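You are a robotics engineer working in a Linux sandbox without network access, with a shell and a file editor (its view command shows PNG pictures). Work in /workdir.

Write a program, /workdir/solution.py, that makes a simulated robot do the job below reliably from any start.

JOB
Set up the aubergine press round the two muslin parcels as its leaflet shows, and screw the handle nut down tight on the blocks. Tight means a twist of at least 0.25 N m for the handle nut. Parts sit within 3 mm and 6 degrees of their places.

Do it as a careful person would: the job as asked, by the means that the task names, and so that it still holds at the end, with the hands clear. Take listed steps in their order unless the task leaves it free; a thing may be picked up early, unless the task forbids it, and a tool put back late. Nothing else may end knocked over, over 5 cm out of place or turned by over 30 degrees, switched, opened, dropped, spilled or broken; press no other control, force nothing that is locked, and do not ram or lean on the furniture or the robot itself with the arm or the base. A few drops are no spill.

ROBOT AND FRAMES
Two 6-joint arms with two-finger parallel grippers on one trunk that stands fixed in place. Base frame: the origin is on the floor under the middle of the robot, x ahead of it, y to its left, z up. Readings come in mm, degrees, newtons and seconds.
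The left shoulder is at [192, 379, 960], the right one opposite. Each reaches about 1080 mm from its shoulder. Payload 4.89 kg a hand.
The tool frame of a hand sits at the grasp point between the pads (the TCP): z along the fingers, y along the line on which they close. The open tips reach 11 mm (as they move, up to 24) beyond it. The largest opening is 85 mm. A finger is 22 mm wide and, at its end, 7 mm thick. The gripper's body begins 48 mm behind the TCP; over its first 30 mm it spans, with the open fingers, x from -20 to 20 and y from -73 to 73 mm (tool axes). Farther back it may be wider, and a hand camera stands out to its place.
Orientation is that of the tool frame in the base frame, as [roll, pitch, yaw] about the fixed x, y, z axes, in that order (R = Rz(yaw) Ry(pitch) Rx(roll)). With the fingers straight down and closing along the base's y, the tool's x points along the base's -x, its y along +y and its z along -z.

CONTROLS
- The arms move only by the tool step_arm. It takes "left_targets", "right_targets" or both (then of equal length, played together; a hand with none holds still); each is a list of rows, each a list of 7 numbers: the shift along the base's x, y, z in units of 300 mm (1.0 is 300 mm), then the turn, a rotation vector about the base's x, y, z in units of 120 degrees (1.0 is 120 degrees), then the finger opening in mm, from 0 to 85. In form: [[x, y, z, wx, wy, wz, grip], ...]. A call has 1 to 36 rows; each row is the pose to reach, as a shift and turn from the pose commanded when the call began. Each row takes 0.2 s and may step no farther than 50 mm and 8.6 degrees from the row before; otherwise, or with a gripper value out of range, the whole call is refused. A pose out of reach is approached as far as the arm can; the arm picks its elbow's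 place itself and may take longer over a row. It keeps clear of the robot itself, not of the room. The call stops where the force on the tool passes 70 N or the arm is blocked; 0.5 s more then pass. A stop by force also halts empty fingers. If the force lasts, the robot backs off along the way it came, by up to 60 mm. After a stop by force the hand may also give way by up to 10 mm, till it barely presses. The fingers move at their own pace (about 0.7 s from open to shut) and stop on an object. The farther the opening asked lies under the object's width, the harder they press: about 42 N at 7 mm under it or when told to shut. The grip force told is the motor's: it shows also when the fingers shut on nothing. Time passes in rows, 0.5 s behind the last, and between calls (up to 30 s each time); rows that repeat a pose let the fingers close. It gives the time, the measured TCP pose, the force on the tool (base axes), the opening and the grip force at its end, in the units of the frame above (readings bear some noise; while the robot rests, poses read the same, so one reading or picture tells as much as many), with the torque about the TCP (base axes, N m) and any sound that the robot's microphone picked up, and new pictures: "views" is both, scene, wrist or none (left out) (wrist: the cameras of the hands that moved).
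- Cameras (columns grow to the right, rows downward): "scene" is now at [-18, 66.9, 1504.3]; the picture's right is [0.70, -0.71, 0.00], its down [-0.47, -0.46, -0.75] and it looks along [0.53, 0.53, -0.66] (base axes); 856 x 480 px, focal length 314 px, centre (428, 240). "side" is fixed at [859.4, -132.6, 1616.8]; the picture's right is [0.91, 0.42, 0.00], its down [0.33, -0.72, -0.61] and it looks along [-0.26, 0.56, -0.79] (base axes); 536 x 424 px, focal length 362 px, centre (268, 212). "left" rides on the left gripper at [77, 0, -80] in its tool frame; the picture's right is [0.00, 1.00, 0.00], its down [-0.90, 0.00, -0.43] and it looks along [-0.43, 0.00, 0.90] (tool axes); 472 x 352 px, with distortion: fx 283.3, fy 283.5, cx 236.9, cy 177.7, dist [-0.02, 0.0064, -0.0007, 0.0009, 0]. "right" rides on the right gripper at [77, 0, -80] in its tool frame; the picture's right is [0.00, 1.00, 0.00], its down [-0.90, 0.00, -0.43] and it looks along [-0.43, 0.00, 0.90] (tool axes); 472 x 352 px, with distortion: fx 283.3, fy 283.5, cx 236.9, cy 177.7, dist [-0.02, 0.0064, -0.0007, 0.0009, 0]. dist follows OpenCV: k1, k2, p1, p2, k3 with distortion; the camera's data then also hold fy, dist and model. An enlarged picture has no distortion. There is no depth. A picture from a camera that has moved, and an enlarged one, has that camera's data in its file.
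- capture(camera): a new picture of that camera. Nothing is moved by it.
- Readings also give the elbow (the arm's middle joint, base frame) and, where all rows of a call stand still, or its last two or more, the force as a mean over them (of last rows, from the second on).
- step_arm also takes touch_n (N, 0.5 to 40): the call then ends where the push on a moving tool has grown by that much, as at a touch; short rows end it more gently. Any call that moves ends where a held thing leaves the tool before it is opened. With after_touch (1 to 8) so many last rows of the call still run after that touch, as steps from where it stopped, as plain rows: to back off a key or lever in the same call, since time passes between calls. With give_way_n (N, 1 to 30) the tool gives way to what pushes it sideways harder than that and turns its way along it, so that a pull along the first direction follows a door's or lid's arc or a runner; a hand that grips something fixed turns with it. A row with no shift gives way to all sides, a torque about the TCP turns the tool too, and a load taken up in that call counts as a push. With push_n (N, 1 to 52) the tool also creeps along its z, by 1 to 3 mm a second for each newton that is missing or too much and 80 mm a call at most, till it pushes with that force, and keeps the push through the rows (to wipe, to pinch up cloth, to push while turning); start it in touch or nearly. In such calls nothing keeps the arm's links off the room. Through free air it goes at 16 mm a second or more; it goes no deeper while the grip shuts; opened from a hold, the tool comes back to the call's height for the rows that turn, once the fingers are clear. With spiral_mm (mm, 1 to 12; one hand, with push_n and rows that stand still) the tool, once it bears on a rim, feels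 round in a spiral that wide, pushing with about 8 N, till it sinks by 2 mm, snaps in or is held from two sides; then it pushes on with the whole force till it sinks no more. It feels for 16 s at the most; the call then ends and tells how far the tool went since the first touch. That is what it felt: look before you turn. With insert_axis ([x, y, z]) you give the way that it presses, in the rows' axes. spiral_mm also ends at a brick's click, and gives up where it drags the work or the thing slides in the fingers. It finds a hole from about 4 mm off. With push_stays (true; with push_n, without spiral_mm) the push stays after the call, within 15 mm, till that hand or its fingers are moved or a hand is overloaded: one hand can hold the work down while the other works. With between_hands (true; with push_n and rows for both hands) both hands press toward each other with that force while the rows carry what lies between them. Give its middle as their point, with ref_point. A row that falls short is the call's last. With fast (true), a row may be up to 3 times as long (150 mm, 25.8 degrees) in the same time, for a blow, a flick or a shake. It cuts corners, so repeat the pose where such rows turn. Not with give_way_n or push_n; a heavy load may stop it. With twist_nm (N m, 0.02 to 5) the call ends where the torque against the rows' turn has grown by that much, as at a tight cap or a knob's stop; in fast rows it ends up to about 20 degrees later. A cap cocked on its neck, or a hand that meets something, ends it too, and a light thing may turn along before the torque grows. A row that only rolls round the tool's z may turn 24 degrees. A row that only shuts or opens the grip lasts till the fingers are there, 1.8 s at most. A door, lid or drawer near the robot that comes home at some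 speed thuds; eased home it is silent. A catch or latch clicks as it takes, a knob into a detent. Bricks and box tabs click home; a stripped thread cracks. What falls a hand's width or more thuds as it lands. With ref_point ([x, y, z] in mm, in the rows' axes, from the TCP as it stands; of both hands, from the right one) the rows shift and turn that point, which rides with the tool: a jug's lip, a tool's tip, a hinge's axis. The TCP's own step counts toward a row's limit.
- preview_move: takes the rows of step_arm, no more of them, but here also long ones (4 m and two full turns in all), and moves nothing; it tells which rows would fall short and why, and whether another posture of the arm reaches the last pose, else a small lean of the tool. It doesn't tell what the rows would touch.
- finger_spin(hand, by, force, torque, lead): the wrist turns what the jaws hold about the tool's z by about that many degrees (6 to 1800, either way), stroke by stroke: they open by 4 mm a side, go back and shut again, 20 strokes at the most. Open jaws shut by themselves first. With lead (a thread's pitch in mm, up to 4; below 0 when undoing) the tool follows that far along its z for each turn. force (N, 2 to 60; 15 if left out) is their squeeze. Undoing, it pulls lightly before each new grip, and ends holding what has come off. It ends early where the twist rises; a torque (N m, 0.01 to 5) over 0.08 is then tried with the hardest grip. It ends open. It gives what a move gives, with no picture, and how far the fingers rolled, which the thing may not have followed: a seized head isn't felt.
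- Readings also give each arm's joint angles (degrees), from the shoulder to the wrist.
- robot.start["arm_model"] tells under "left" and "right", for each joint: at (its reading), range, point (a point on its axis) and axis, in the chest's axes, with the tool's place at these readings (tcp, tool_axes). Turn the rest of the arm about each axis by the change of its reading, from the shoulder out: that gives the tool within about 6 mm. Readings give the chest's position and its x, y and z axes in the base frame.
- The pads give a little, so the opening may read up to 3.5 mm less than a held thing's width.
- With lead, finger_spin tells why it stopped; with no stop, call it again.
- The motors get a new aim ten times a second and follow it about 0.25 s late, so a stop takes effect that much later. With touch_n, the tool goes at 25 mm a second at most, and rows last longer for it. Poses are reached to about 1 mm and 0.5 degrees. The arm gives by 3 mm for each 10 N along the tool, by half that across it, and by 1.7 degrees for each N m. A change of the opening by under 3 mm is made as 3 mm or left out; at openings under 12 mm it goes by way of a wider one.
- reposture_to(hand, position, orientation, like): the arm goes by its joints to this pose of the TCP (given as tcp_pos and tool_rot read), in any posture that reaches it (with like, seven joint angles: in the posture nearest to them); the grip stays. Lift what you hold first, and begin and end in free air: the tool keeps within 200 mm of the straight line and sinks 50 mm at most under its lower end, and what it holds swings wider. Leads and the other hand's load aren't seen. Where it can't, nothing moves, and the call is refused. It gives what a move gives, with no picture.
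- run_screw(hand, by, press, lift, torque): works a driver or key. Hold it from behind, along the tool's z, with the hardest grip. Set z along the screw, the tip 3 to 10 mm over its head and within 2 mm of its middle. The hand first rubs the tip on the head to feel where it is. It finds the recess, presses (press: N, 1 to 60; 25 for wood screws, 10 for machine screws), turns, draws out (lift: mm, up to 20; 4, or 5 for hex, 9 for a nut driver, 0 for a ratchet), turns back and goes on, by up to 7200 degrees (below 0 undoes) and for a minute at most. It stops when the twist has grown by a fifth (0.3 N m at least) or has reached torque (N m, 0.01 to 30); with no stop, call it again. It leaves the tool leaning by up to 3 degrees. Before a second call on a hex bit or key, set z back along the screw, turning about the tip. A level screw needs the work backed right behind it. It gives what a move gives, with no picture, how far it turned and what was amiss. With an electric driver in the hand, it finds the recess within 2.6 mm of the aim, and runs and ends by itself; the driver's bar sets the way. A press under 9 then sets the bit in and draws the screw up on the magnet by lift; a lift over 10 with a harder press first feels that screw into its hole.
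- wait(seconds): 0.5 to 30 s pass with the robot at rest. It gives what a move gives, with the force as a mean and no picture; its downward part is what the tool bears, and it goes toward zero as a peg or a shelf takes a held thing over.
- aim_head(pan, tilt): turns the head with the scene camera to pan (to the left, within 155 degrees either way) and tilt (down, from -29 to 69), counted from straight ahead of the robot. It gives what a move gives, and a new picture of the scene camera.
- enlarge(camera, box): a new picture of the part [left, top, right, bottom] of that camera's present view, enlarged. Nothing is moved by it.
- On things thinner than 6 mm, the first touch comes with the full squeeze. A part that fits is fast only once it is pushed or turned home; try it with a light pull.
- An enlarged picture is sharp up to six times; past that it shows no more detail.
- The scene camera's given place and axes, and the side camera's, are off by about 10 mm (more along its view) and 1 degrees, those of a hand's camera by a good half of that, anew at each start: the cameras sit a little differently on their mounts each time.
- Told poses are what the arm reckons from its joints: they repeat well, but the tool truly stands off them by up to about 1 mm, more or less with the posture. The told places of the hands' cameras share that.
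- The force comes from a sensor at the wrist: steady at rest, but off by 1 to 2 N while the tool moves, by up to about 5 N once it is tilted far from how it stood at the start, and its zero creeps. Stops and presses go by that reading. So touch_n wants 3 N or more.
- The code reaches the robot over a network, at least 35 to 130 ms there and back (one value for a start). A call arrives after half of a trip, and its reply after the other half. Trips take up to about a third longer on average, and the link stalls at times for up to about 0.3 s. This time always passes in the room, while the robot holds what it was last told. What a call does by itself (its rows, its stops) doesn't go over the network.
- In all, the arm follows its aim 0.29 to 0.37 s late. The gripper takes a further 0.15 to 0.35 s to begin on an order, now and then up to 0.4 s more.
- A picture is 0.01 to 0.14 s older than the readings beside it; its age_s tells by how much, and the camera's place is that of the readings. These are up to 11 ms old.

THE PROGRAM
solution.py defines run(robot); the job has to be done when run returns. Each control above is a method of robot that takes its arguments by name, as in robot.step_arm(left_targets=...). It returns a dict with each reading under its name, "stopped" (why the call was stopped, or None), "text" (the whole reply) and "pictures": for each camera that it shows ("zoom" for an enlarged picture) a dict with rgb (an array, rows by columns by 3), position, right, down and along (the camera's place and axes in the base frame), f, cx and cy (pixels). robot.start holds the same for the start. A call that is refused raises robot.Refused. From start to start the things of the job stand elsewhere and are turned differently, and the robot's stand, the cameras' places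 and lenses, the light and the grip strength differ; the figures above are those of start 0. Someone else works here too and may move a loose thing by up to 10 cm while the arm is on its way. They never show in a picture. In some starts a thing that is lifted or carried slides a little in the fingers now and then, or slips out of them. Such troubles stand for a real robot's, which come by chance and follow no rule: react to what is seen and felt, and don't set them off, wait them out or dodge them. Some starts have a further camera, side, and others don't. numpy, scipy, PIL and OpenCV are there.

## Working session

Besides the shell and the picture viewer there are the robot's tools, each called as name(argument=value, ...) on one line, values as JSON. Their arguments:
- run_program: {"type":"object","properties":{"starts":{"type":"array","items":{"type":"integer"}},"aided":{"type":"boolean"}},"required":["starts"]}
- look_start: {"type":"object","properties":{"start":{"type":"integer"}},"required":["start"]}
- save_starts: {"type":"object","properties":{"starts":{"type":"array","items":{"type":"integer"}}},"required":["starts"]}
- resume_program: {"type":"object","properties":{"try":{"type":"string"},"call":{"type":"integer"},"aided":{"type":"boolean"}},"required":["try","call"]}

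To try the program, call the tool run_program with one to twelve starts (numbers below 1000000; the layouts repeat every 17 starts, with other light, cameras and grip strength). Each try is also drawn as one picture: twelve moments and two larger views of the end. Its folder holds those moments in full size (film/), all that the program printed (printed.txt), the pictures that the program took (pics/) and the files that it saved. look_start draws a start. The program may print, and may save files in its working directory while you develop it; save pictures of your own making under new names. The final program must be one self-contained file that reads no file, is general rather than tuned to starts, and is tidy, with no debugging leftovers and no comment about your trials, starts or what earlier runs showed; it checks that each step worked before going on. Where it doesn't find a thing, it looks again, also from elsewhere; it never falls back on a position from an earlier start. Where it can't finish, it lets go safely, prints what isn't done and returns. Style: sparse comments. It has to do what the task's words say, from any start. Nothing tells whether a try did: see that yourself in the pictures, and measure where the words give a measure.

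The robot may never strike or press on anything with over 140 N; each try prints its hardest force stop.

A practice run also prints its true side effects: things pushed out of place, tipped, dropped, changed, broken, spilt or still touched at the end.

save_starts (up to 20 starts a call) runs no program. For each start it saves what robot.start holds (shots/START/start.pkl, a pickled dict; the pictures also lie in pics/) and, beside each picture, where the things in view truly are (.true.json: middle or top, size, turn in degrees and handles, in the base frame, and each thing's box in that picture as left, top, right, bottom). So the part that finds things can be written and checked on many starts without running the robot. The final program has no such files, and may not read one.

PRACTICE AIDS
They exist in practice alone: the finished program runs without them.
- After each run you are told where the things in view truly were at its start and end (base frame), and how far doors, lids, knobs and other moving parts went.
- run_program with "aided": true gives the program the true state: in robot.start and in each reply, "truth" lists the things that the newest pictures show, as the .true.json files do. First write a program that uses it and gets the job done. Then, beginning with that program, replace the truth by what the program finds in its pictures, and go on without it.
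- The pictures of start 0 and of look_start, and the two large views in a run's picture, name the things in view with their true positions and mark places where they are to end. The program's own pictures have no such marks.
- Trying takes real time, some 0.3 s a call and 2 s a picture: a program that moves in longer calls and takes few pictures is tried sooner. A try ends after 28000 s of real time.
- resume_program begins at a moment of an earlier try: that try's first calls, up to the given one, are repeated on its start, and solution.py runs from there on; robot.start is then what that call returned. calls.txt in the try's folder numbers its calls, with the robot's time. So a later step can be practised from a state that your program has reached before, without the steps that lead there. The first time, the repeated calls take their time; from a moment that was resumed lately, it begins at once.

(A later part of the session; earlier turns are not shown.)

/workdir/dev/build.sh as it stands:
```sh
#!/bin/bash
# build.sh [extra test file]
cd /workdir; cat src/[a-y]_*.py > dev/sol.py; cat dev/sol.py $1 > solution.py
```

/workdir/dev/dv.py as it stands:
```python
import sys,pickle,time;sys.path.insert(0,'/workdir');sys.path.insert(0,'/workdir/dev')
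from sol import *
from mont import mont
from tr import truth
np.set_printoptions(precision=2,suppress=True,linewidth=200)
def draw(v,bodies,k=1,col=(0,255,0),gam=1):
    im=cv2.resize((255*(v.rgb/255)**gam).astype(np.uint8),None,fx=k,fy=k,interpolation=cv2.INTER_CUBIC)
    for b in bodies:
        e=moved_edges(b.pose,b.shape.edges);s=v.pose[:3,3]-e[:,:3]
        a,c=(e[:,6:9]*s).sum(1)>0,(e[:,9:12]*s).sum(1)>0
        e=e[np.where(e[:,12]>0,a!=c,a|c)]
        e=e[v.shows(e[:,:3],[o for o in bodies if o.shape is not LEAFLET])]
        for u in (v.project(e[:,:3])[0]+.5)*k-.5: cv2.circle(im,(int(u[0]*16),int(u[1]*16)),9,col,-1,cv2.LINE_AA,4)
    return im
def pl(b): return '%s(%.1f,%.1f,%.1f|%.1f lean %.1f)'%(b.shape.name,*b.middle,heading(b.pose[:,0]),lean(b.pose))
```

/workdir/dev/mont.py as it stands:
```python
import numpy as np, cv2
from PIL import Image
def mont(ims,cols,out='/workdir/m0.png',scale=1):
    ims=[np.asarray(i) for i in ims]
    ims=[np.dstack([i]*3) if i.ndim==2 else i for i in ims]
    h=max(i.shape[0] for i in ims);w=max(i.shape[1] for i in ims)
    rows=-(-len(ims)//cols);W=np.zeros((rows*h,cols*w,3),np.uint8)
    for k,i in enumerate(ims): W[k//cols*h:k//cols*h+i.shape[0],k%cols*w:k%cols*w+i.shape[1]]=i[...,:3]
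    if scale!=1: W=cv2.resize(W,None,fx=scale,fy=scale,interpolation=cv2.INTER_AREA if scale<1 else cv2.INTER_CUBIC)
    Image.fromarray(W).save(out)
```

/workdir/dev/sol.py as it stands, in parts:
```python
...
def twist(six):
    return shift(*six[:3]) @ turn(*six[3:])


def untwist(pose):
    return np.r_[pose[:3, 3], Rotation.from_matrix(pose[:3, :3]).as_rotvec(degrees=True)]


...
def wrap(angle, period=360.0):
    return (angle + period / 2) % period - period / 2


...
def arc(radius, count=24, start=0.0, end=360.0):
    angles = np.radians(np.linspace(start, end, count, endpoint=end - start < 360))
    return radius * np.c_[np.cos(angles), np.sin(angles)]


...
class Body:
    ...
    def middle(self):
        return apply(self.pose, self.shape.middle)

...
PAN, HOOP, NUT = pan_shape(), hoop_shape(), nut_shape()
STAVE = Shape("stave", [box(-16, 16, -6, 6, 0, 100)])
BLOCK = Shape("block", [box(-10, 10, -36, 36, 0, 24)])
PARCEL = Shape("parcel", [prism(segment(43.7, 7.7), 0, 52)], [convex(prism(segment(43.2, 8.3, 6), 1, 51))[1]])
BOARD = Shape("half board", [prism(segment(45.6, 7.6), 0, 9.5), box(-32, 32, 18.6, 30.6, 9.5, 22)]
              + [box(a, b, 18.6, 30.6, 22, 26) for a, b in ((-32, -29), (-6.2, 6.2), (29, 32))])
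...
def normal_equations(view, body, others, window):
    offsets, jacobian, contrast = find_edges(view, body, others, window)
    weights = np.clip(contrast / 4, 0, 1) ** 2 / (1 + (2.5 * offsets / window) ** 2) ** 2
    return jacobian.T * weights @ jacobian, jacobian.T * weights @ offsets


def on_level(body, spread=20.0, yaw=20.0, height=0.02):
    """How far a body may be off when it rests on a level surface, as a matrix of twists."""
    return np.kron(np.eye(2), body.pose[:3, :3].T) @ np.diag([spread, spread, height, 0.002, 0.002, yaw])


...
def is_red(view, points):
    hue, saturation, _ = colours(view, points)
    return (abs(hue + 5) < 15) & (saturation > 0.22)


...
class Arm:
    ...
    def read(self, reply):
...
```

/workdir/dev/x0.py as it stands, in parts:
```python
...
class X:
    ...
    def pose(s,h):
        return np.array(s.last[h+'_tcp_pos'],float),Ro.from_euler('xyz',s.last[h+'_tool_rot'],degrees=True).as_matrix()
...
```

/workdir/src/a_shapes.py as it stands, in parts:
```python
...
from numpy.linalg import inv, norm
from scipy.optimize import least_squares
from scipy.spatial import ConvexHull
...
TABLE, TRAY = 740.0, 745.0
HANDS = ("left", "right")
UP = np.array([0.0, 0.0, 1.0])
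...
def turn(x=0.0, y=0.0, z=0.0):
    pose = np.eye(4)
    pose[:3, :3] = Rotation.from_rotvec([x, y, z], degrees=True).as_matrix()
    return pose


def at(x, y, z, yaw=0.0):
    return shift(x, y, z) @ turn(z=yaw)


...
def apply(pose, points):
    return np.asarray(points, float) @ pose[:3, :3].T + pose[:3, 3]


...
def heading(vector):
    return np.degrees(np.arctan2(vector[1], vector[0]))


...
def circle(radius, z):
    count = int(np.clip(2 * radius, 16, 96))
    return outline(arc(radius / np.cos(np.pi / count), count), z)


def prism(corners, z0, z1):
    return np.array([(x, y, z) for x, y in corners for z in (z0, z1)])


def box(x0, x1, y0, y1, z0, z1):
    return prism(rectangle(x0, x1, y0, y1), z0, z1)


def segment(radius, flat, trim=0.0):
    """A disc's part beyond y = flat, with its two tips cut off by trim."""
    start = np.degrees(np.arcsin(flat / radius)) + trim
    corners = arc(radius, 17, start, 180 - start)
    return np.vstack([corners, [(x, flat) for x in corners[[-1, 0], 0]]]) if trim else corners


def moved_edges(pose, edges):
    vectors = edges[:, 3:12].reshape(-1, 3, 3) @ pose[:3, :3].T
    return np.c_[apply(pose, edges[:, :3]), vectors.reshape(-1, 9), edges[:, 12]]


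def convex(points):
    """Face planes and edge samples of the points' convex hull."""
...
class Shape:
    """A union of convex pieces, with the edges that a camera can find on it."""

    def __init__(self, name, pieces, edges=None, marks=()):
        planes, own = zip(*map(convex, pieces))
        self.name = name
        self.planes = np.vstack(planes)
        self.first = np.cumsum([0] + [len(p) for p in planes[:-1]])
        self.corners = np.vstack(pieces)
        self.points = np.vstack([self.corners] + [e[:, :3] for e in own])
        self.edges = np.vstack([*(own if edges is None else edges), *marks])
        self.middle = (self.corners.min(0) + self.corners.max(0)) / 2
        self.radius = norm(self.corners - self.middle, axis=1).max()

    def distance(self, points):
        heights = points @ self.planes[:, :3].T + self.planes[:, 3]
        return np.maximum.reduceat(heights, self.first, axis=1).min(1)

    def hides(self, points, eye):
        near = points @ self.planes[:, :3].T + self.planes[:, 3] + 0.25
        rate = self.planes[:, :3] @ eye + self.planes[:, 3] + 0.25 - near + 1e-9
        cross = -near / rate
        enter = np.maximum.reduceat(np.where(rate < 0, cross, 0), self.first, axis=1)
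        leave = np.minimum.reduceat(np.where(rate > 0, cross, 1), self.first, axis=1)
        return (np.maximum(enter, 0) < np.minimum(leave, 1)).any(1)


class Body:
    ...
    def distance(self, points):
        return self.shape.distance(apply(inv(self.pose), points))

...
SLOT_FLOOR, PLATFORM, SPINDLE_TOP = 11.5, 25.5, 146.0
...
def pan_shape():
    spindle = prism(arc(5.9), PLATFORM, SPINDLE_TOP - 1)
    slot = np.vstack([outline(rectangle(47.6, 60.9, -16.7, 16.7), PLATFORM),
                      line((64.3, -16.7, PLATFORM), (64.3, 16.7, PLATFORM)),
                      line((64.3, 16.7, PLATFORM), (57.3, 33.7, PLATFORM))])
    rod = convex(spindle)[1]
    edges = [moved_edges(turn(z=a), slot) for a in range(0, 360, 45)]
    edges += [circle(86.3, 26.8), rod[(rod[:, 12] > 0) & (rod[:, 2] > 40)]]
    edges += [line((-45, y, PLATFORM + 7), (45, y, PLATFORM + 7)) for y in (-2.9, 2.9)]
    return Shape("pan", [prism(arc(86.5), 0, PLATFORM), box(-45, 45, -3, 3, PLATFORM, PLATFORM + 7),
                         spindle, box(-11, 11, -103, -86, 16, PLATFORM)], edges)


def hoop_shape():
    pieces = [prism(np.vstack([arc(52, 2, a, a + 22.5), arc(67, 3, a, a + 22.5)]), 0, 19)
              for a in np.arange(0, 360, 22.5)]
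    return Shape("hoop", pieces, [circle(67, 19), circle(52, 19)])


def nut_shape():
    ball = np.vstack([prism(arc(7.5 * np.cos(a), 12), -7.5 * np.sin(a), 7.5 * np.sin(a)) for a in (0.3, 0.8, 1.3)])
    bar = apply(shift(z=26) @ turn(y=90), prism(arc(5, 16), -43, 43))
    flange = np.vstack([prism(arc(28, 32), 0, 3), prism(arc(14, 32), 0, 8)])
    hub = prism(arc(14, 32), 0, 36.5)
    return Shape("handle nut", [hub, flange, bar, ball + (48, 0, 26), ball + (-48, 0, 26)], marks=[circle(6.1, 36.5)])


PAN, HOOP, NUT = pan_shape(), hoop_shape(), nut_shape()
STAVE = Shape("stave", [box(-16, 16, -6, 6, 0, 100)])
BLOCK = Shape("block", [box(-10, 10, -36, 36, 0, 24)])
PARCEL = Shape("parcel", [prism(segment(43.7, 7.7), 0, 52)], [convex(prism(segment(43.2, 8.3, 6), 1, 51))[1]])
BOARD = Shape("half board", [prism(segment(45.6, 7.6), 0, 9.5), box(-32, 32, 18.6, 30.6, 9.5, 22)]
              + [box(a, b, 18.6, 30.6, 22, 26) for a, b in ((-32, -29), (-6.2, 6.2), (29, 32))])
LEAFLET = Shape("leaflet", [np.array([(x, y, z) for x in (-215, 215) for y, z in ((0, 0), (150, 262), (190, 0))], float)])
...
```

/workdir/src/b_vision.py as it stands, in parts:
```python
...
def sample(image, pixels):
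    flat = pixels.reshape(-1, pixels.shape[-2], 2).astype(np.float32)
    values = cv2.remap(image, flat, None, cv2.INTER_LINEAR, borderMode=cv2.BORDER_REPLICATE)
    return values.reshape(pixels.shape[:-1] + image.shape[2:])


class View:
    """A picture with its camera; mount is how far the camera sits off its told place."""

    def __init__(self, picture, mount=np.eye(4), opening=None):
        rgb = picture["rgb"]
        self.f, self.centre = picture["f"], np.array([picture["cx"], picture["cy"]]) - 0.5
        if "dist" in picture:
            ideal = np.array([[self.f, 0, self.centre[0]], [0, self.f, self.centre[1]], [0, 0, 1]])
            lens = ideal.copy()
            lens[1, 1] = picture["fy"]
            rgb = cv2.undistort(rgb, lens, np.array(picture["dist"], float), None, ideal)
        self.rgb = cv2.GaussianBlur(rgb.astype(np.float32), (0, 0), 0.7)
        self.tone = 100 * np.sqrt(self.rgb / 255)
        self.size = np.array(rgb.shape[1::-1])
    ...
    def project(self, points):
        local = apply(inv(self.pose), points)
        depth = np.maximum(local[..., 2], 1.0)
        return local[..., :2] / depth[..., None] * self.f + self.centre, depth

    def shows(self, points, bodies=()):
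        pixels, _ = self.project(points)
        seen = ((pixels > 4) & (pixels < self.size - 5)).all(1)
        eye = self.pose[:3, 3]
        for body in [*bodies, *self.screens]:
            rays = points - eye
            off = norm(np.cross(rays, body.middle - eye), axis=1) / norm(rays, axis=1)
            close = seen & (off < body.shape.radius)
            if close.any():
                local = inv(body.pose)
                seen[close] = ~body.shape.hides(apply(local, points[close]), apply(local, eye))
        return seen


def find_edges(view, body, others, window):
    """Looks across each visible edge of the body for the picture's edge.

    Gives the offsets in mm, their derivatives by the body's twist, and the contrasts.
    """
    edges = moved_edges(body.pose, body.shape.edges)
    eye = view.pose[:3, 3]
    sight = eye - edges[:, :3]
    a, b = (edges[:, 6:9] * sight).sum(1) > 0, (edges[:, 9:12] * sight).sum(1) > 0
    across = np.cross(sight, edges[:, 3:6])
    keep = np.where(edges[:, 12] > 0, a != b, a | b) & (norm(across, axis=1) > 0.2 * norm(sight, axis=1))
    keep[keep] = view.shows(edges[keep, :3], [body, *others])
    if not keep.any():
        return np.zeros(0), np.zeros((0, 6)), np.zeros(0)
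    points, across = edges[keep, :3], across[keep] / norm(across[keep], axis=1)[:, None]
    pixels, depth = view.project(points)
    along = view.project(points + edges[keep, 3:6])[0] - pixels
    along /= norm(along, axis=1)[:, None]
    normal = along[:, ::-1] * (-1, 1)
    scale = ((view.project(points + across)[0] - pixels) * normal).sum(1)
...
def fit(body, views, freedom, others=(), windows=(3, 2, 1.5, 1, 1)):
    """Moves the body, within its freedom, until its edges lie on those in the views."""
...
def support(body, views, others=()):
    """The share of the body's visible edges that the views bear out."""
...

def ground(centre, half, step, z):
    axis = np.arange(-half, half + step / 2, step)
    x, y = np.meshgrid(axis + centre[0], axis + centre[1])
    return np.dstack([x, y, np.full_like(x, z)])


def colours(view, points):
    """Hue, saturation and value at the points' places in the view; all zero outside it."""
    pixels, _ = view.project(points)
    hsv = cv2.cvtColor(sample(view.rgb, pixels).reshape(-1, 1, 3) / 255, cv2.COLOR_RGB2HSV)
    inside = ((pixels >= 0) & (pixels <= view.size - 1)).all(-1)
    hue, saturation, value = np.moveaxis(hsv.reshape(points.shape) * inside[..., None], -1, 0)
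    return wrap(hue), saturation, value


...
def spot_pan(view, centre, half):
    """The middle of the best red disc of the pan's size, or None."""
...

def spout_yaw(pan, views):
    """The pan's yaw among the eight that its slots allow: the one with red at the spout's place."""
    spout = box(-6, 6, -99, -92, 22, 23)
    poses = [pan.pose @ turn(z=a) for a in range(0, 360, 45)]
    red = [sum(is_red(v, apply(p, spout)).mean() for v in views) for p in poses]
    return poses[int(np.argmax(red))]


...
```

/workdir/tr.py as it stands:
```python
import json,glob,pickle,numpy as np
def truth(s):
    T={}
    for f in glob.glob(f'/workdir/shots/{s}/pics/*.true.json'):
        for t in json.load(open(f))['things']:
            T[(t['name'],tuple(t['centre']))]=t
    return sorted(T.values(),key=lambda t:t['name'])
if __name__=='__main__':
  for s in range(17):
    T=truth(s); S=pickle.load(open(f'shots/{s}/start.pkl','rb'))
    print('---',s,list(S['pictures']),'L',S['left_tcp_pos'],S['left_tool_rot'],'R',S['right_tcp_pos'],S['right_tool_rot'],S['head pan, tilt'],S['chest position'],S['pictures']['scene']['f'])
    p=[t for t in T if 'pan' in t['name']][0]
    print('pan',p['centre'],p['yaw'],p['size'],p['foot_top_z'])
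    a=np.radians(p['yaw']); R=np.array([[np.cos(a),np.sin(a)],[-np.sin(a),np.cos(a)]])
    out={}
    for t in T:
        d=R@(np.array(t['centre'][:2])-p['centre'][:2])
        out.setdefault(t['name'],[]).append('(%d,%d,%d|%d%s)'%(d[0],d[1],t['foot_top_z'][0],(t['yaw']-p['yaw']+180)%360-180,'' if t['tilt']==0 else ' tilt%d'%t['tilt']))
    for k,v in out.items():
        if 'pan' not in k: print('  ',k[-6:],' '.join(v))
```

```bash
cd /workdir; python - <<'E'
import re
a=open('src/a_shapes.py').read()
a=a.replace('''    """A union of convex pieces, with the edges that a camera can find on it."""

    def __init__(self, name, pieces, edges=None, marks=()):
        planes, own = zip(*map(convex, pieces))
        self.name = name
''','''    """A union of convex pieces, with the edges that a camera can find on it.

    It looks the same after a turn by period; tint is its colour's difference from the table's.
    """

    def __init__(self, name, pieces, edges=None, marks=(), period=360, tint=None):
        planes, own = zip(*map(convex, pieces))
        self.name, self.period, self.tint = name, period, tint
''')
a=a.replace('''    edges += [circle(86.3, 26.8), rod[(rod[:, 12] > 0) & (rod[:, 2] > 40)]]''','''    edges += [circle(86.3, 26.8), rod[(rod[:, 12] > 0) & (rod[:, 2] > 40)]]''')
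a=a.replace('''spindle, box(-11, 11, -103, -86, 16, PLATFORM)], edges)''','''spindle, box(-11, 11, -103, -86, 16, PLATFORM)], edges, period=45, tint=(78, -14))''')
a=a.replace('''[circle(67, 19), circle(52, 19)])''','''[circle(67, 19), circle(52, 19)], period=5, tint=(10, -9))''')
a=a.replace('''    return Shape("handle nut", [hub, flange, bar, ball + (48, 0, 26), ball + (-48, 0, 26)], marks=[circle(6.1, 36.5)])''',
'''    return Shape("handle nut", [hub, flange, bar, ball + (48, 0, 26), ball + (-48, 0, 26)],
                 marks=[circle(6.1, 36.5)], period=180, tint=(78, -14))''')
a=a.replace('[box(-16, 16, -6, 6, 0, 100)])','[box(-16, 16, -6, 6, 0, 100)], period=180, tint=(31, -42))')
a=a.replace('[box(-10, 10, -36, 36, 0, 24)])','[box(-10, 10, -36, 36, 0, 24)], period=180, tint=(50, -39))')
a=a.replace('''[convex(prism(segment(43.2, 8.3, 6), 1, 51))[1]])''','''[convex(prism(segment(43.2, 8.3, 6), 1, 51))[1]],
               tint=(18, -21))''')
a=a.replace('''(29, 32))])''','''(29, 32))], tint=(29, -44))''')
open('src/a_shapes.py','w').write(a)

b=open('src/b_vision.py').read()
b=b.replace('''    """A picture with its camera; mount is how far the camera sits off its told place."""

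    def __init__(self, picture, mount=np.eye(4), opening=None):
        rgb = picture["rgb"]
''','''    """A picture with its camera; mount is how far that sits off its told place, cast the table's colour in it."""

    def __init__(self, picture, mount=np.eye(4), opening=None, cast=(-12, 10)):
        rgb, self.cast = picture["rgb"], cast
''')
b=b.replace('''    def shows(self, points, bodies=()):
        pixels, _ = self.project(points)
        seen = ((pixels > 4) & (pixels < self.size - 5)).all(1)
''','''    def frames(self, points):
        pixels, _ = self.project(points)
        return ((pixels > 4) & (pixels < self.size - 5)).all(-1)

    def chroma(self, points):
        rgb = sample(self.rgb, self.project(points)[0]) + 1
        return 100 * np.log(rgb[..., ::2] / rgb[..., 1:2])

    def matches(self, points, tint):
        """From 0 to 1: how well the colours at the points agree with a tint."""
        spread = 8 + 0.004 * (tint[0] - 25) ** 2, 8
        return np.exp(-(((self.chroma(points) - self.cast - tint) / spread) ** 2).sum(-1) / 4) * self.frames(points)

    def shows(self, points, bodies=()):
        seen = self.frames(points)
''')
b=b.replace('''def find_edges(view, body, others, window):
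    """Looks across each visible edge of the body for the picture's edge.

    Gives the offsets in mm, their derivatives by the body's twist, and the contrasts.
    """
    edges = moved_edges(body.pose, body.shape.edges)
    eye = view.pose[:3, 3]
    sight = eye - edges[:, :3]
    a, b = (edges[:, 6:9] * sight).sum(1) > 0, (edges[:, 9:12] * sight).sum(1) > 0
    across = np.cross(sight, edges[:, 3:6])
    keep = np.where(edges[:, 12] > 0, a != b, a | b) & (norm(across, axis=1) > 0.2 * norm(sight, axis=1))
''','''def facing(edges, eye):
    """Which edge samples make a line for this eye, and the directions across them."""
    sight = eye - edges[:, :3]
    a, b = (edges[:, 6:9] * sight).sum(1) > 0, (edges[:, 9:12] * sight).sum(1) > 0
    across = np.cross(sight, edges[:, 3:6])
    return np.where(edges[:, 12] > 0, a != b, a | b) & (norm(across, axis=1) > 0.2 * norm(sight, axis=1)), across


def find_edges(view, body, others, window):
    """Looks across each visible edge of the body for the picture's edge.

    Gives the offsets in mm, their derivatives by the body's twist, and the contrasts.
    """
    edges = moved_edges(body.pose, body.shape.edges)
    keep, across = facing(edges, view.pose[:3, 3])
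''')
i=b.index('def ground(')
open('src/b_vision.py','w').write(b[:i].rstrip()+'\n')
open('dev/old_b_tail.py','w').write(b[i:])
E
cat > src/c_search.py <<'E'


# ---------------------------------------------------------------- finding things

def ground(centre, half, step, z):
    axis = np.arange(-half, half + step / 2, step)
    x, y = np.meshgrid(axis + centre[0], axis + centre[1])
    return np.dstack([x, y, np.full_like(x, z)])


def overlay(image, points, weights, step):
    """For each cell of a grid, the weighted sum of the image at the points round it."""
    cells = np.round(points[:, :2] / step).astype(int)
    half = abs(cells).max()
    kernel = np.zeros((2 * half + 1, 2 * half + 1), np.float32)
    np.add.at(kernel, (cells[:, 1] + half, cells[:, 0] + half), weights)
    return cv2.filter2D(image.astype(np.float32), -1, kernel, borderType=cv2.BORDER_CONSTANT)


def edge_field(views, grid, step):
    """The direction of the pictures' edges on a level grid, as complex numbers of twice their angle."""
    total, count = 0, 0
    for view in views:
        tone = sample(view.tone, view.project(grid)[0])
        square = ((cv2.Sobel(tone, -1, 0, 1) - 1j * cv2.Sobel(tone, -1, 1, 0)) ** 2).sum(-1) / (8 * step) ** 2
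        framed = view.frames(grid)
        total, count = total + framed * square / (abs(square) + 2), count + framed
    return gaussian_filter(total / np.maximum(count, 1), 0.7)


def from_above(shape, rest):
    """The edges and the top face that a shape shows from straight above."""
    eye = 3000 * UP
    edges = moved_edges(rest, shape.edges)
    edges = edges[facing(edges, eye)[0] & ~shape.hides(apply(inv(rest), edges[:, :3]), apply(inv(rest), eye))]
    heights = np.arange(0.5, min(Body(shape, rest).heights[1], 110), 2.0)
    cells = np.stack([ground((0, 0), 90, 3, z).reshape(-1, 3) for z in heights], 1)
    inside = Body(shape, rest).distance(cells.reshape(-1, 3)).reshape(cells.shape[:2]) < -0.2
    tops = np.c_[cells[:, 0, :2], (inside * heights).max(1)]
    return edges, tops[inside.any(1)]


def search(shape, views, centre, half, floor=TRAY, rest=np.eye(4), count=4, step=1.5):
    """The likeliest poses of a shape that rests on a level floor, by its outline and colour."""
    edges, face = from_above(shape, rest)
    levels = np.round(edges[:, 2] / 6)
    fields = {k: edge_field(views, ground(centre, half, step, floor + edges[levels == k, 2].mean()), step)
              for k in np.unique(levels) if (levels == k).mean() > 0.08}
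    grid = ground(centre, half, step, floor + np.median(face[:, 2]))
    colour = sum(v.matches(grid, shape.tint) for v in views) / np.maximum(sum(v.frames(grid) for v in views), 1)
    yaws = np.arange(0, shape.period, min(9.0, 180 / shape.radius))
    scores = []
    for yaw in yaws:
        turned = moved_edges(turn(z=yaw), edges)
        along = (turned[:, 3] + 1j * turned[:, 4]) ** 2 / len(edges)
        lines = sum(overlay(part(field), turned[levels == k], part(along[levels == k]), step)
                    for k, field in fields.items() for part in (np.real, np.imag))
        scores.append(lines * overlay(colour, apply(turn(z=yaw), face), 1 / len(face), step))
    best, which = np.max(scores, 0), np.argmax(scores, 0)
    peaks = np.argwhere((best == maximum_filter(best, 9)) & (best > 0.06))
    peaks = sorted(map(tuple, peaks), key=lambda cell: -best[cell])[:count]
    return [Body(shape, at(*grid[cell][:2], floor, yaws[which[cell]]) @ rest) for cell in peaks]
E
sed -i 's/^from scipy.optimize import least_squares/from scipy.ndimage import gaussian_filter, maximum_filter\nfrom scipy.optimize import least_squares/' src/a_shapes.py
python - <<'E'
t=open('/workdir/dev/old_b_tail.py').read()
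t=t[t.index('def colours('):t.index('def spout_yaw')]
open('/workdir/src/c_search.py','a').write('\n\n'+t+'''def sight_pan(view, near):
    """The pan as a camera that may sit askew has it, but for eighths of a turn; None if it isn't there."""
    centre = spot_pan(view, near, 190)
    if centre is None:
        return None
    tries = [pan for z in (-12, -6, 0, 6, 12) for pan in search(PAN, [view], centre, 120, TABLE + z, count=1)]
    for pan in tries:
        fit(pan, [view], np.diag([5, 5, 8, 1, 1, 2]), windows=(2, 1.5, 1, 0.8))
    pan = max(tries, key=lambda p: support(p, [view]), default=None)
    return pan if pan and support(pan, [view]) > 0.72 else None
''')
E
dev/build.sh; cat > dev/t3.py <<'E'
from dv import *
import glob
for f in sorted(glob.glob('/workdir/runs/00[78]_*/rec.pkl')):
  D=pickle.load(open(f,'rb')); print(f)
  for cam in HANDS:
    P=[p for p in D['pics'] if p['tag']=='cal' and p['cam']==cam]
    views=[View(p['pic'],np.eye(4),p['w']) for p in P]
    near=D['pan'][:2,3]; o=[]; t=time.time()
    for v in views:
        pan=sight_pan(v,near)
        if pan is None: o.append('none'); continue
        o.append('(%.0f,%.0f,%.0f|%.1f s%.2f)'%(*pan.pose[:3,3],heading(pan.pose[:,0]),support(pan,[v])))
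    print('  ',cam[0],*o,'%.1fs'%(time.time()-t))
E
cd dev; python t3.py
```

```text
/workdir/runs/007_start0/rec.pkl
   l (703,441,734|5.9 s0.89) (700,439,733|5.9 s0.88) (699,442,733|5.8 s0.91) (698,446,735|5.9 s0.91) (702,448,734|5.9 s0.88) (704,445,734|6.0 s0.87) 8.8s
   r 0.0s
/workdir/runs/007_start7/rec.pkl
   l (840,-68,752|32.0 s0.90) (844,-78,751|32.1 s0.91) (829,-79,750|32.1 s0.84) (829,-79,750|32.0 s0.88) (827,-70,750|32.0 s0.83) (837,-67,751|32.0 s0.89) 8.5s
   r (834,-79,740|33.0 s0.84) (830,-73,738|33.0 s0.93) (831,-68,740|33.1 s0.91) (837,-67,740|33.0 s0.89) (842,-70,739|33.1 s0.84) (844,-74,740|33.0 s0.90) 8.8s
/workdir/runs/008_start18/rec.pkl
   l (775,-115,732|1.7 s0.91) (775,-112,733|1.8 s0.91) (774,-121,734|1.7 s0.86) (769,-122,732|1.7 s0.89) (766,-121,734|1.7 s0.86) (765,-113,731|1.7 s0.90) 8.7s
   r (776,-112,737|1.5 s0.83) (777,-120,737|1.5 s0.91) (773,-121,735|1.5 s0.94) (764,-120,737|1.5 s0.91) (766,-109,736|1.6 s0.93) (770,-109,735|1.3 s0.87) 8.8s
/workdir/runs/008_start19/rec.pkl
   l (786,-48,740|38.6 s0.86) (785,-53,742|38.6 s0.91) (783,-52,739|38.4 s0.88) (782,-53,738|38.3 s0.88) (778,-50,743|38.6 s0.87) (782,-47,741|38.5 s0.86) 9.0s
   r (788,-56,741|39.3 s0.91) (783,-56,738|39.3 s0.83) (780,-55,741|39.3 s0.92) (777,-50,738|39.3 s0.93) (779,-45,741|39.3 s0.86) (788,-45,741|39.3 s0.88) 8.8s
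/workdir/runs/008_start20/rec.pkl
   l (810,-116,754|43.9 s0.75) (718,-123,752|43.5 s0.81) (721,-122,754|43.6 s0.88) (722,-116,753|43.4 s0.91) (721,-125,754|43.8 s0.84) (726,-122,752|43.6 s0.91) 8.7s
   r (727,-124,750|43.9 s0.78) (727,-126,749|44.0 s0.78) (722,-129,749|43.8 s0.77) (721,-125,750|44.0 s0.85) (720,-120,748|44.0 s0.89) (724,-121,749|44.0 s0.84) 9.1s
/workdir/runs/008_start21/rec.pkl
   l (836,48,748|7.2 s0.87) (835,48,750|7.2 s0.88) (833,50,747|6.9 s0.90) (837,51,746|7.1 s0.90) (837,53,748|7.2 s0.73) (838,48,747|7.1 s0.81) 9.3s
   r (838,49,745|7.6 s0.77) (838,48,743|7.3 s0.82) (837,47,744|7.4 s0.90) (835,49,744|7.3 s0.88) (833,50,744|7.2 s0.85) (839,52,744|7.3 s0.90) 10.2s
/workdir/runs/008_start22/rec.pkl
   l (831,24,739|6.7 s0.87) (821,20,741|6.8 s0.90) (820,26,739|6.7 s0.90) (823,31,740|6.8 s0.93) (824,33,738|6.8 s0.84) (831,31,740|6.8 s0.86) 9.9s
   r (824,26,737|7.4 s0.77) (825,27,736|7.4 s0.83) (826,29,737|7.5 s0.91) (828,30,737|7.4 s0.89) (829,29,739|7.4 s0.87) (827,24,738|7.4 s0.91) 9.3s
/workdir/runs/008_start25/rec.pkl
   l (826,-93,745|5.8 s0.86) (830,-101,745|5.8 s0.88) (826,-104,746|5.8 s0.90) (821,-104,747|5.9 s0.91) (818,-104,746|5.8 s0.90) (818,-96,745|5.9 s0.91) 9.1s
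   r (822,-94,737|5.4 s0.85) (829,-98,737|5.4 s0.91) (831,-101,737|5.4 s0.94) (826,-107,737|5.4 s0.90) (819,-106,738|5.3 s0.89) (817,-103,737|5.3 s0.91) 9.8s
/workdir/runs/008_start26/rec.pkl
   l (753,-71,741|11.4 s0.86) (749,-73,743|11.5 s0.91) (746,-71,741|11.4 s0.90) (747,-66,741|11.4 s0.94) (749,-65,741|11.9 s0.76) (753,-67,742|11.5 s0.87) 9.4s
   r (748,-70,731|10.8 s0.91) (750,-67,731|10.8 s0.85) (753,-66,733|10.8 s0.86) (752,-68,731|10.7 s0.89) (753,-71,731|10.7 s0.85) (751,-68,731|10.7 s0.90) 9.3s
/workdir/runs/008_start27/rec.pkl
   l (827,-99,737|43.0 s0.94) (829,-109,739|43.1 s0.87) (826,-110,737|42.9 s0.89) (821,-111,739|43.1 s0.87) (819,-104,735|42.7 s0.92) (819,-104,738|43.0 s0.91) 9.4s
   r (825,-106,742|42.6 s0.81) (825,-108,743|42.6 s0.93) (823,-108,741|42.6 s0.92) (821,-106,743|42.6 s0.88) (820,-103,741|42.5 s0.84) (823,-103,741|42.6 s0.91) 9.5s
```

```bash
cd /workdir; cat >> src/c_search.py <<'E'


def turn_to_spout(sightings):
    """Turns the sighted pans by eighths to the yaw that has red at the spout's place and a rib across."""
    first = heading(sightings[0][1].pose[:, 0])
    merit = np.zeros(8)
    for view, pan in sightings:
        pan.pose = pan.pose @ turn(z=45 * round(wrap(first - heading(pan.pose[:, 0])) / 45))
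        for k in range(8):
            turned = Body(PAN, pan.pose @ turn(z=45 * k))
            merit[k] += is_red(view, apply(turned.pose, box(-6, 6, -99, -92, 22, 23))).mean() + 8 * support(turned, [view])
    for _, pan in sightings:
        pan.pose = pan.pose @ turn(z=45 * merit.argmax())


def solve_mount(sightings):
    """The hand camera's mount and the pan's pose from several sightings; None if they disagree."""
    turn_to_spout(sightings)
    terms = []
    for view, pan in sightings:
        fit(pan, [view], np.diag([2, 2, 2, 0.5, 0.5, 1]), windows=(1, 0.8))
        spread = inv(normal_equations(view, pan, (), 0.8)[0]) + np.diag([0.25, 0.25, 0.25, 0.08, 0.08, 0.08]) ** 2
        terms.append((view.told, inv(view.pose) @ pan.pose, np.linalg.cholesky(inv(spread)).T))

    def errors(x):
        pose = inv(at(x[6], x[7], TABLE, x[8]))
        return np.concatenate([w @ untwist(pose @ told @ twist(x[:6]) @ seen) for told, seen, w in terms]
                              + [x[:6] / [6, 6, 6, 0.6, 0.6, 0.6]])

    x = np.r_[np.zeros(6), pan.pose[:2, 3], heading(pan.pose[:, 0])]
    x = least_squares(errors, least_squares(errors, x).x, loss="cauchy", f_scale=2).x
    solve_mount.e = errors(x)
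    if abs(errors(x)).max() > 8:
        return None
    return twist(x[:6]), at(x[6], x[7], TABLE, x[8])


def table_colour(sightings):
    ring = np.vstack([prism(arc(radius), 0, 0) for radius in (100, 110, 120)])
    return np.median(np.vstack([v.chroma(apply(p.pose, ring))[v.shows(apply(p.pose, ring), [p])]
                                for v, p in sightings]), axis=0)
E
dev/build.sh; cat > dev/t3.py <<'E'
from dv import *
import glob
out={}
for f in sorted(glob.glob('/workdir/runs/00[78]_*/rec.pkl')):
  D=pickle.load(open(f,'rb')); s=int(f.split('start')[1].split('/')[0])
  for cam in HANDS:
    P=[p for p in D['pics'] if p['tag']=='cal' and p['cam']==cam]
    if not P: continue
    views=[View(p['pic'],np.eye(4),p['w']) for p in P]
    S=[(v,sight_pan(v,D['pan'][:2,3])) for v in views]
    r=solve_mount(S); e=abs(solve_mount.e[:-6]).reshape(-1,6).max(1)
    if r is None: S=S[1:]; r=solve_mount(S)
    out[s,cam]=r+(table_colour(S),)
    print(s,cam,untwist(r[0]),r[1][:2,3],'%.2f'%heading(r[1][:,0]),e.round(1),table_colour(S).round())
pickle.dump(out,open('cal.pkl','wb'))
E
cd dev; python t3.py
```

```text
0 left [-3.38  6.79 -4.22  0.27  0.24  0.17] [701.32 443.28] -39.19 [2.2 2.4 1.7 0.6 0.9 4.9] [-22.  20.]
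7 left [ 6.17 -1.41 11.73 -0.3   0.13 -0.63] [836.11 -73.44] -102.35 [1.2 1.6 1.3 2.6 1.7 1.2] [-12.   7.]
7 right [-4.17  1.73 -0.51  0.36 -0.5   0.08] [837.02 -73.03] -102.27 [2.6 1.3 1.4 0.8 3.4 1.3] [-3.  0.]
18 left [ 4.3  -0.28 -7.91 -0.    0.11  0.18] [ 769.65 -116.01] -88.40 [1.2 1.4 0.8 1.1 0.6 1.4] [-13.   8.]
18 right [ 2.93  6.55 -1.3   0.07  0.42 -0.02] [ 769.94 -115.16] -88.32 [1.3 2.3 1.5 0.9 0.6 1.8] [-12.   5.]
19 left [-2.82  3.24  0.61  0.68  1.16 -0.25] [783.26 -49.6 ] -95.78 [0.6 1.7 1.5 1.8 2.4 0.8] [-10.   8.]
19 right [-4.75  0.66  1.63 -0.55 -0.04 -0.01] [783.41 -49.75] -95.70 [3.2 2.6 2.4 1.5 1.8 1.2] [-12.   6.]
20 left [-1.21 -0.66 13.93  0.26  0.43 -0.01] [ 724.53 -123.12] -91.24 [296.2   1.3   0.5   1.8   1.    1.9] [-10.   7.]
20 right [0.8  0.37 9.99 0.16 0.05 0.14] [ 723.92 -123.83] -91.17 [0.9 4.4 1.5 1.7 1.  1.7] [-11.  10.]
21 left [-4.7  -1.3   7.77  0.07  0.75  0.07] [836.58  49.7 ] -82.66 [1.5 2.2 1.3 1.9 1.  1.2] [-13.  13.]
21 right [-1.22  1.16  4.92  0.03  0.1   0.11] [837.28  49.64] -82.74 [2.7 3.6 0.3 0.9 1.8 1. ] [-16.  15.]
22 left [ 0.41  2.94  1.9  -0.5   0.38 -0.7 ] [826.47  27.14] -82.45 [1.7 2.3 1.4 1.4 2.3 0.9] [-12.  11.]
22 right [-0.98 -1.45 -3.04 -0.04  0.01 -0.23] [826.77  27.44] -82.35 [3.3 2.5 1.9 1.  1.9 1.7] [-13.  10.]
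25 left [ 5.68 -4.96  3.33  0.2  -0.13 -0.09] [823.52 -99.29] 95.85 [0.9 1.5 0.7 2.1 2.4 1. ] [-17.   8.]
25 right [ 4.4  -3.1  -3.85 -0.29  0.37 -0.36] [ 823.01 -100.51] 95.83 [2.2 1.8 1.6 0.4 1.4 1.1] [-14.  10.]
26 left [-0.19  2.01  3.05 -0.15  0.32  0.15] [750.09 -69.  ] 101.44 [2.8 2.1 1.3 1.8 1.9 1.2] [-17.  12.]
26 right [-1.3   4.99 -8.41  0.52  0.24 -0.62] [750.65 -67.95] 101.41 [4.4 1.6 1.2 0.6 1.1 1.3] [-16.   9.]
27 left [ 5.97 -3.53 -4.26  0.02 -0.46  0.24] [ 824.03 -104.95] 87.58 [0.7 1.  0.9 1.1 1.1 1.5] [-22.  16.]
27 right [-1.59  0.98  2.96 -0.08  0.43  0.23] [ 823.41 -105.4 ] 87.55 [2.5 0.9 1.5 0.5 2.5 1.4] [-17.  16.]
```

```bash
cd /workdir; cat > dev/t6.py <<'E'
from dv import *
import glob
C=pickle.load(open('cal.pkl','rb')); T={s:truth(s) for s in range(17)}
N={'stave':'basket stave','hoop':'steel hoop','parcel':'muslin parcel','half board':'half board','block':'pressing block','handle nut':'x'}
for f in sorted(glob.glob('/workdir/runs/00[78]_*/rec.pkl')):
  D=pickle.load(open(f,'rb')); s=int(f.split('start')[1].split('/')[0])
  for side,shapes in((-1,((STAVE,8),(HOOP,1))),(1,((PARCEL,2),(BOARD,2),(BLOCK,2),(NUT,1)))):
    P=[p for p in D['pics'] if p['tag']=='survey%d'%side]
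    if not P: continue
    m,pan,cast=C[s,P[0]['cam']]
    V=[View(p['pic'],m,p['w'],cast) for p in P]
    c=apply(at(*pan[:2,3],TABLE,heading(D['leaflet'][:,0])),(side*265,45,0))
    for sh,n in shapes:
        t=time.time(); o=[]
        for b in search(sh,V,c,280,count=n+2):
            fit(b,V,on_level(b,3,5,3),windows=(3,2,1.5))
            tt=[x for x in T[s%17] if x['name']==N[sh.name]]
            d=min([norm(b.middle[:2]-x['centre'][:2]) for x in tt],default=0)
            o.append('%.2f/%.0f%s'%(support(b,V),b.pose[2,3]-TRAY,'' if d<2 else '!%d'%d))
        print(s,sh.name,*o,'%.1fs'%(time.time()-t))
E
cd dev; python t6.py
```

```text
0 stave 0.75/-1 0.75/-2 0.83/-1 0.70/0!2 0.85/-1 0.76/-1 0.92/-5 0.81/-4 0.28/-0!114 0.24/-0!104 1.1s
0 hoop 0.79/-4!2 0.31/-0!277 0.23/-0!197 0.2s
0 parcel 0.9s
0 half board 0.83/-1 0.82/-1!2 0.60/0!5 0.59/-0!5 5.6s
0 block 0.80/-2!2 0.90/-4!2 0.53/-0!56 0.47/-1!40 1.0s
0 handle nut 0.71/-1 0.37/-0 0.36/-1 4.2s
7 parcel 1.0s
7 half board 0.80/-0!2 0.82/-0!2 0.56/0!6 0.60/0!6 5.8s
7 block 0.82/-2!2 0.92/-1!2 0.40/-0!41 0.29/-1!190 1.0s
7 handle nut 0.75/-1 0.41/1 0.32/0 4.4s
18 stave 0.76/-0 0.79/-0 0.76/0 0.63/0 0.79/-0 0.76/0 0.84/-0 0.80/-4 0.15/-0!244 0.23/-0!226 1.2s
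18 hoop 0.67/-3 0.23/1!340 0.23/2!345 0.2s
18 parcel 1.0s
18 half board 0.83/0 0.77/0 0.58/1!4 0.56/0!3 5.6s
18 block 0.87/-1 0.91/-1 0.46/-1!21 0.64/1!97 0.9s
18 handle nut 0.73/-0 0.42/-0 0.39/0 4.3s
19 stave 0.68/-1 0.87/-1 0.75/-1 0.74/-1 0.72/-1 0.76/-0 0.79/-1 0.82/-1 0.31/-1!246 0.22/-0!152 1.2s
19 hoop 0.78/-4 0.26/-2!349 0.24/0!348 0.3s
19 parcel 0.9s
19 half board 0.77/-0 0.78/0 0.54/-0!3 0.57/1!3 5.6s
19 block 0.90/-1 0.92/-1 0.50/-0!37 0.50/-1!19 1.0s
19 handle nut 0.72/1 0.40/0 0.39/-1 4.4s
20 stave 0.85/0 0.68/0 0.74/-1 0.81/-0!2 0.81/0 0.83/-0 0.67/-0!2 0.87/-5!2 0.36/-0!300 0.37/-0!328 1.2s
20 hoop 0.73/-4 0.27/-0!222 0.34/1!242 0.3s
20 parcel 1.0s
20 half board 0.71/1!2 0.66/1 0.43/1!4 0.45/1!6 5.4s
20 block 0.77/-1 0.80/-1 0.29/3!334 0.35/-1!181 0.9s
20 handle nut 0.59/-0 0.35/1 0.34/-1 4.1s
21 stave 0.82/0 0.76/-0 0.69/-1 0.71/-1 0.80/-1 0.83/-1 0.66/-1 0.80/-0 0.24/0!220 0.27/0!225 1.2s
21 hoop 0.69/-4 0.19/1!311 0.20/-2!321 0.3s
21 parcel 0.9s
21 half board 0.77/0 0.74/1 0.52/-0!3 0.54/1!3 5.4s
21 block 0.91/-1 0.91/-1 0.52/2!133 0.42/1!86 0.9s
21 handle nut 0.69/-0 0.39/1 0.25/-0 3.9s
22 stave 0.74/0 0.74/-0 0.77/-0 0.73/-0 0.79/-0 0.61/-0 0.77/-1 0.75/-0 0.33/0!235 0.30/-0!227 1.1s
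22 hoop 0.84/-4!2 0.22/-1!358 0.25/-1!355 0.2s
22 parcel 0.9s
22 half board 0.81/1!2 0.79/1 0.53/2!6 0.51/1!2 5.7s
22 block 0.90/-1 0.89/-1 0.43/-1!20 0.47/3!134 0.9s
22 handle nut 0.70/0 0.44/0 0.35/0 4.2s
25 stave 0.75/-0 0.76/-1!2 0.83/-1 0.78/-0!2 0.70/-0 0.78/-0 0.80/-2 0.88/-5!2 0.45/-1!10 0.23/-0!263 1.2s
25 hoop 0.72/-3 0.32/-0!296 0.31/1!297 0.2s
25 parcel 1.0s
25 half board 0.81/1 0.84/1 0.60/1!4 0.55/1!4 5.7s
25 block 0.93/-0 0.90/-1 0.51/-2!20 0.63/0!133 1.0s
25 handle nut 0.79/-0 0.30/-0 0.43/0 4.2s
26 stave 0.80/-1 0.57/-1 0.81/-0 0.74/-1 0.73/-1 0.66/-1 0.59/-0 0.65/-3 0.27/1!301 0.27/-0!246 1.1s
26 hoop 0.57/-3 0.2s
26 parcel 0.9s
26 half board 0.73/-1 0.70/-1 0.47/-0!4 0.48/0!3 5.2s
26 block 0.82/-2 0.86/-2 0.51/-2!20 0.55/0!133 0.8s
26 handle nut 0.69/-1 0.34/-1 0.34/1 3.7s
27 stave 0.79/-0!2 0.82/-0 0.68/-1 0.75/-1 0.82/0 0.81/-1 0.74/-1 0.91/-1 0.40/-1!214 0.46/1!239 1.0s
27 hoop 0.80/-4 0.28/-2!349 0.24/1!346 0.2s
27 parcel 0.9s
27 half board 0.82/-0 0.75/-0 0.55/0!3 0.53/0!4 5.1s
27 block 0.91/-1 0.84/-1 0.51/0!87 0.30/-0!127 0.8s
27 handle nut 0.67/-1 0.41/1 0.35/-1 3.8s
```

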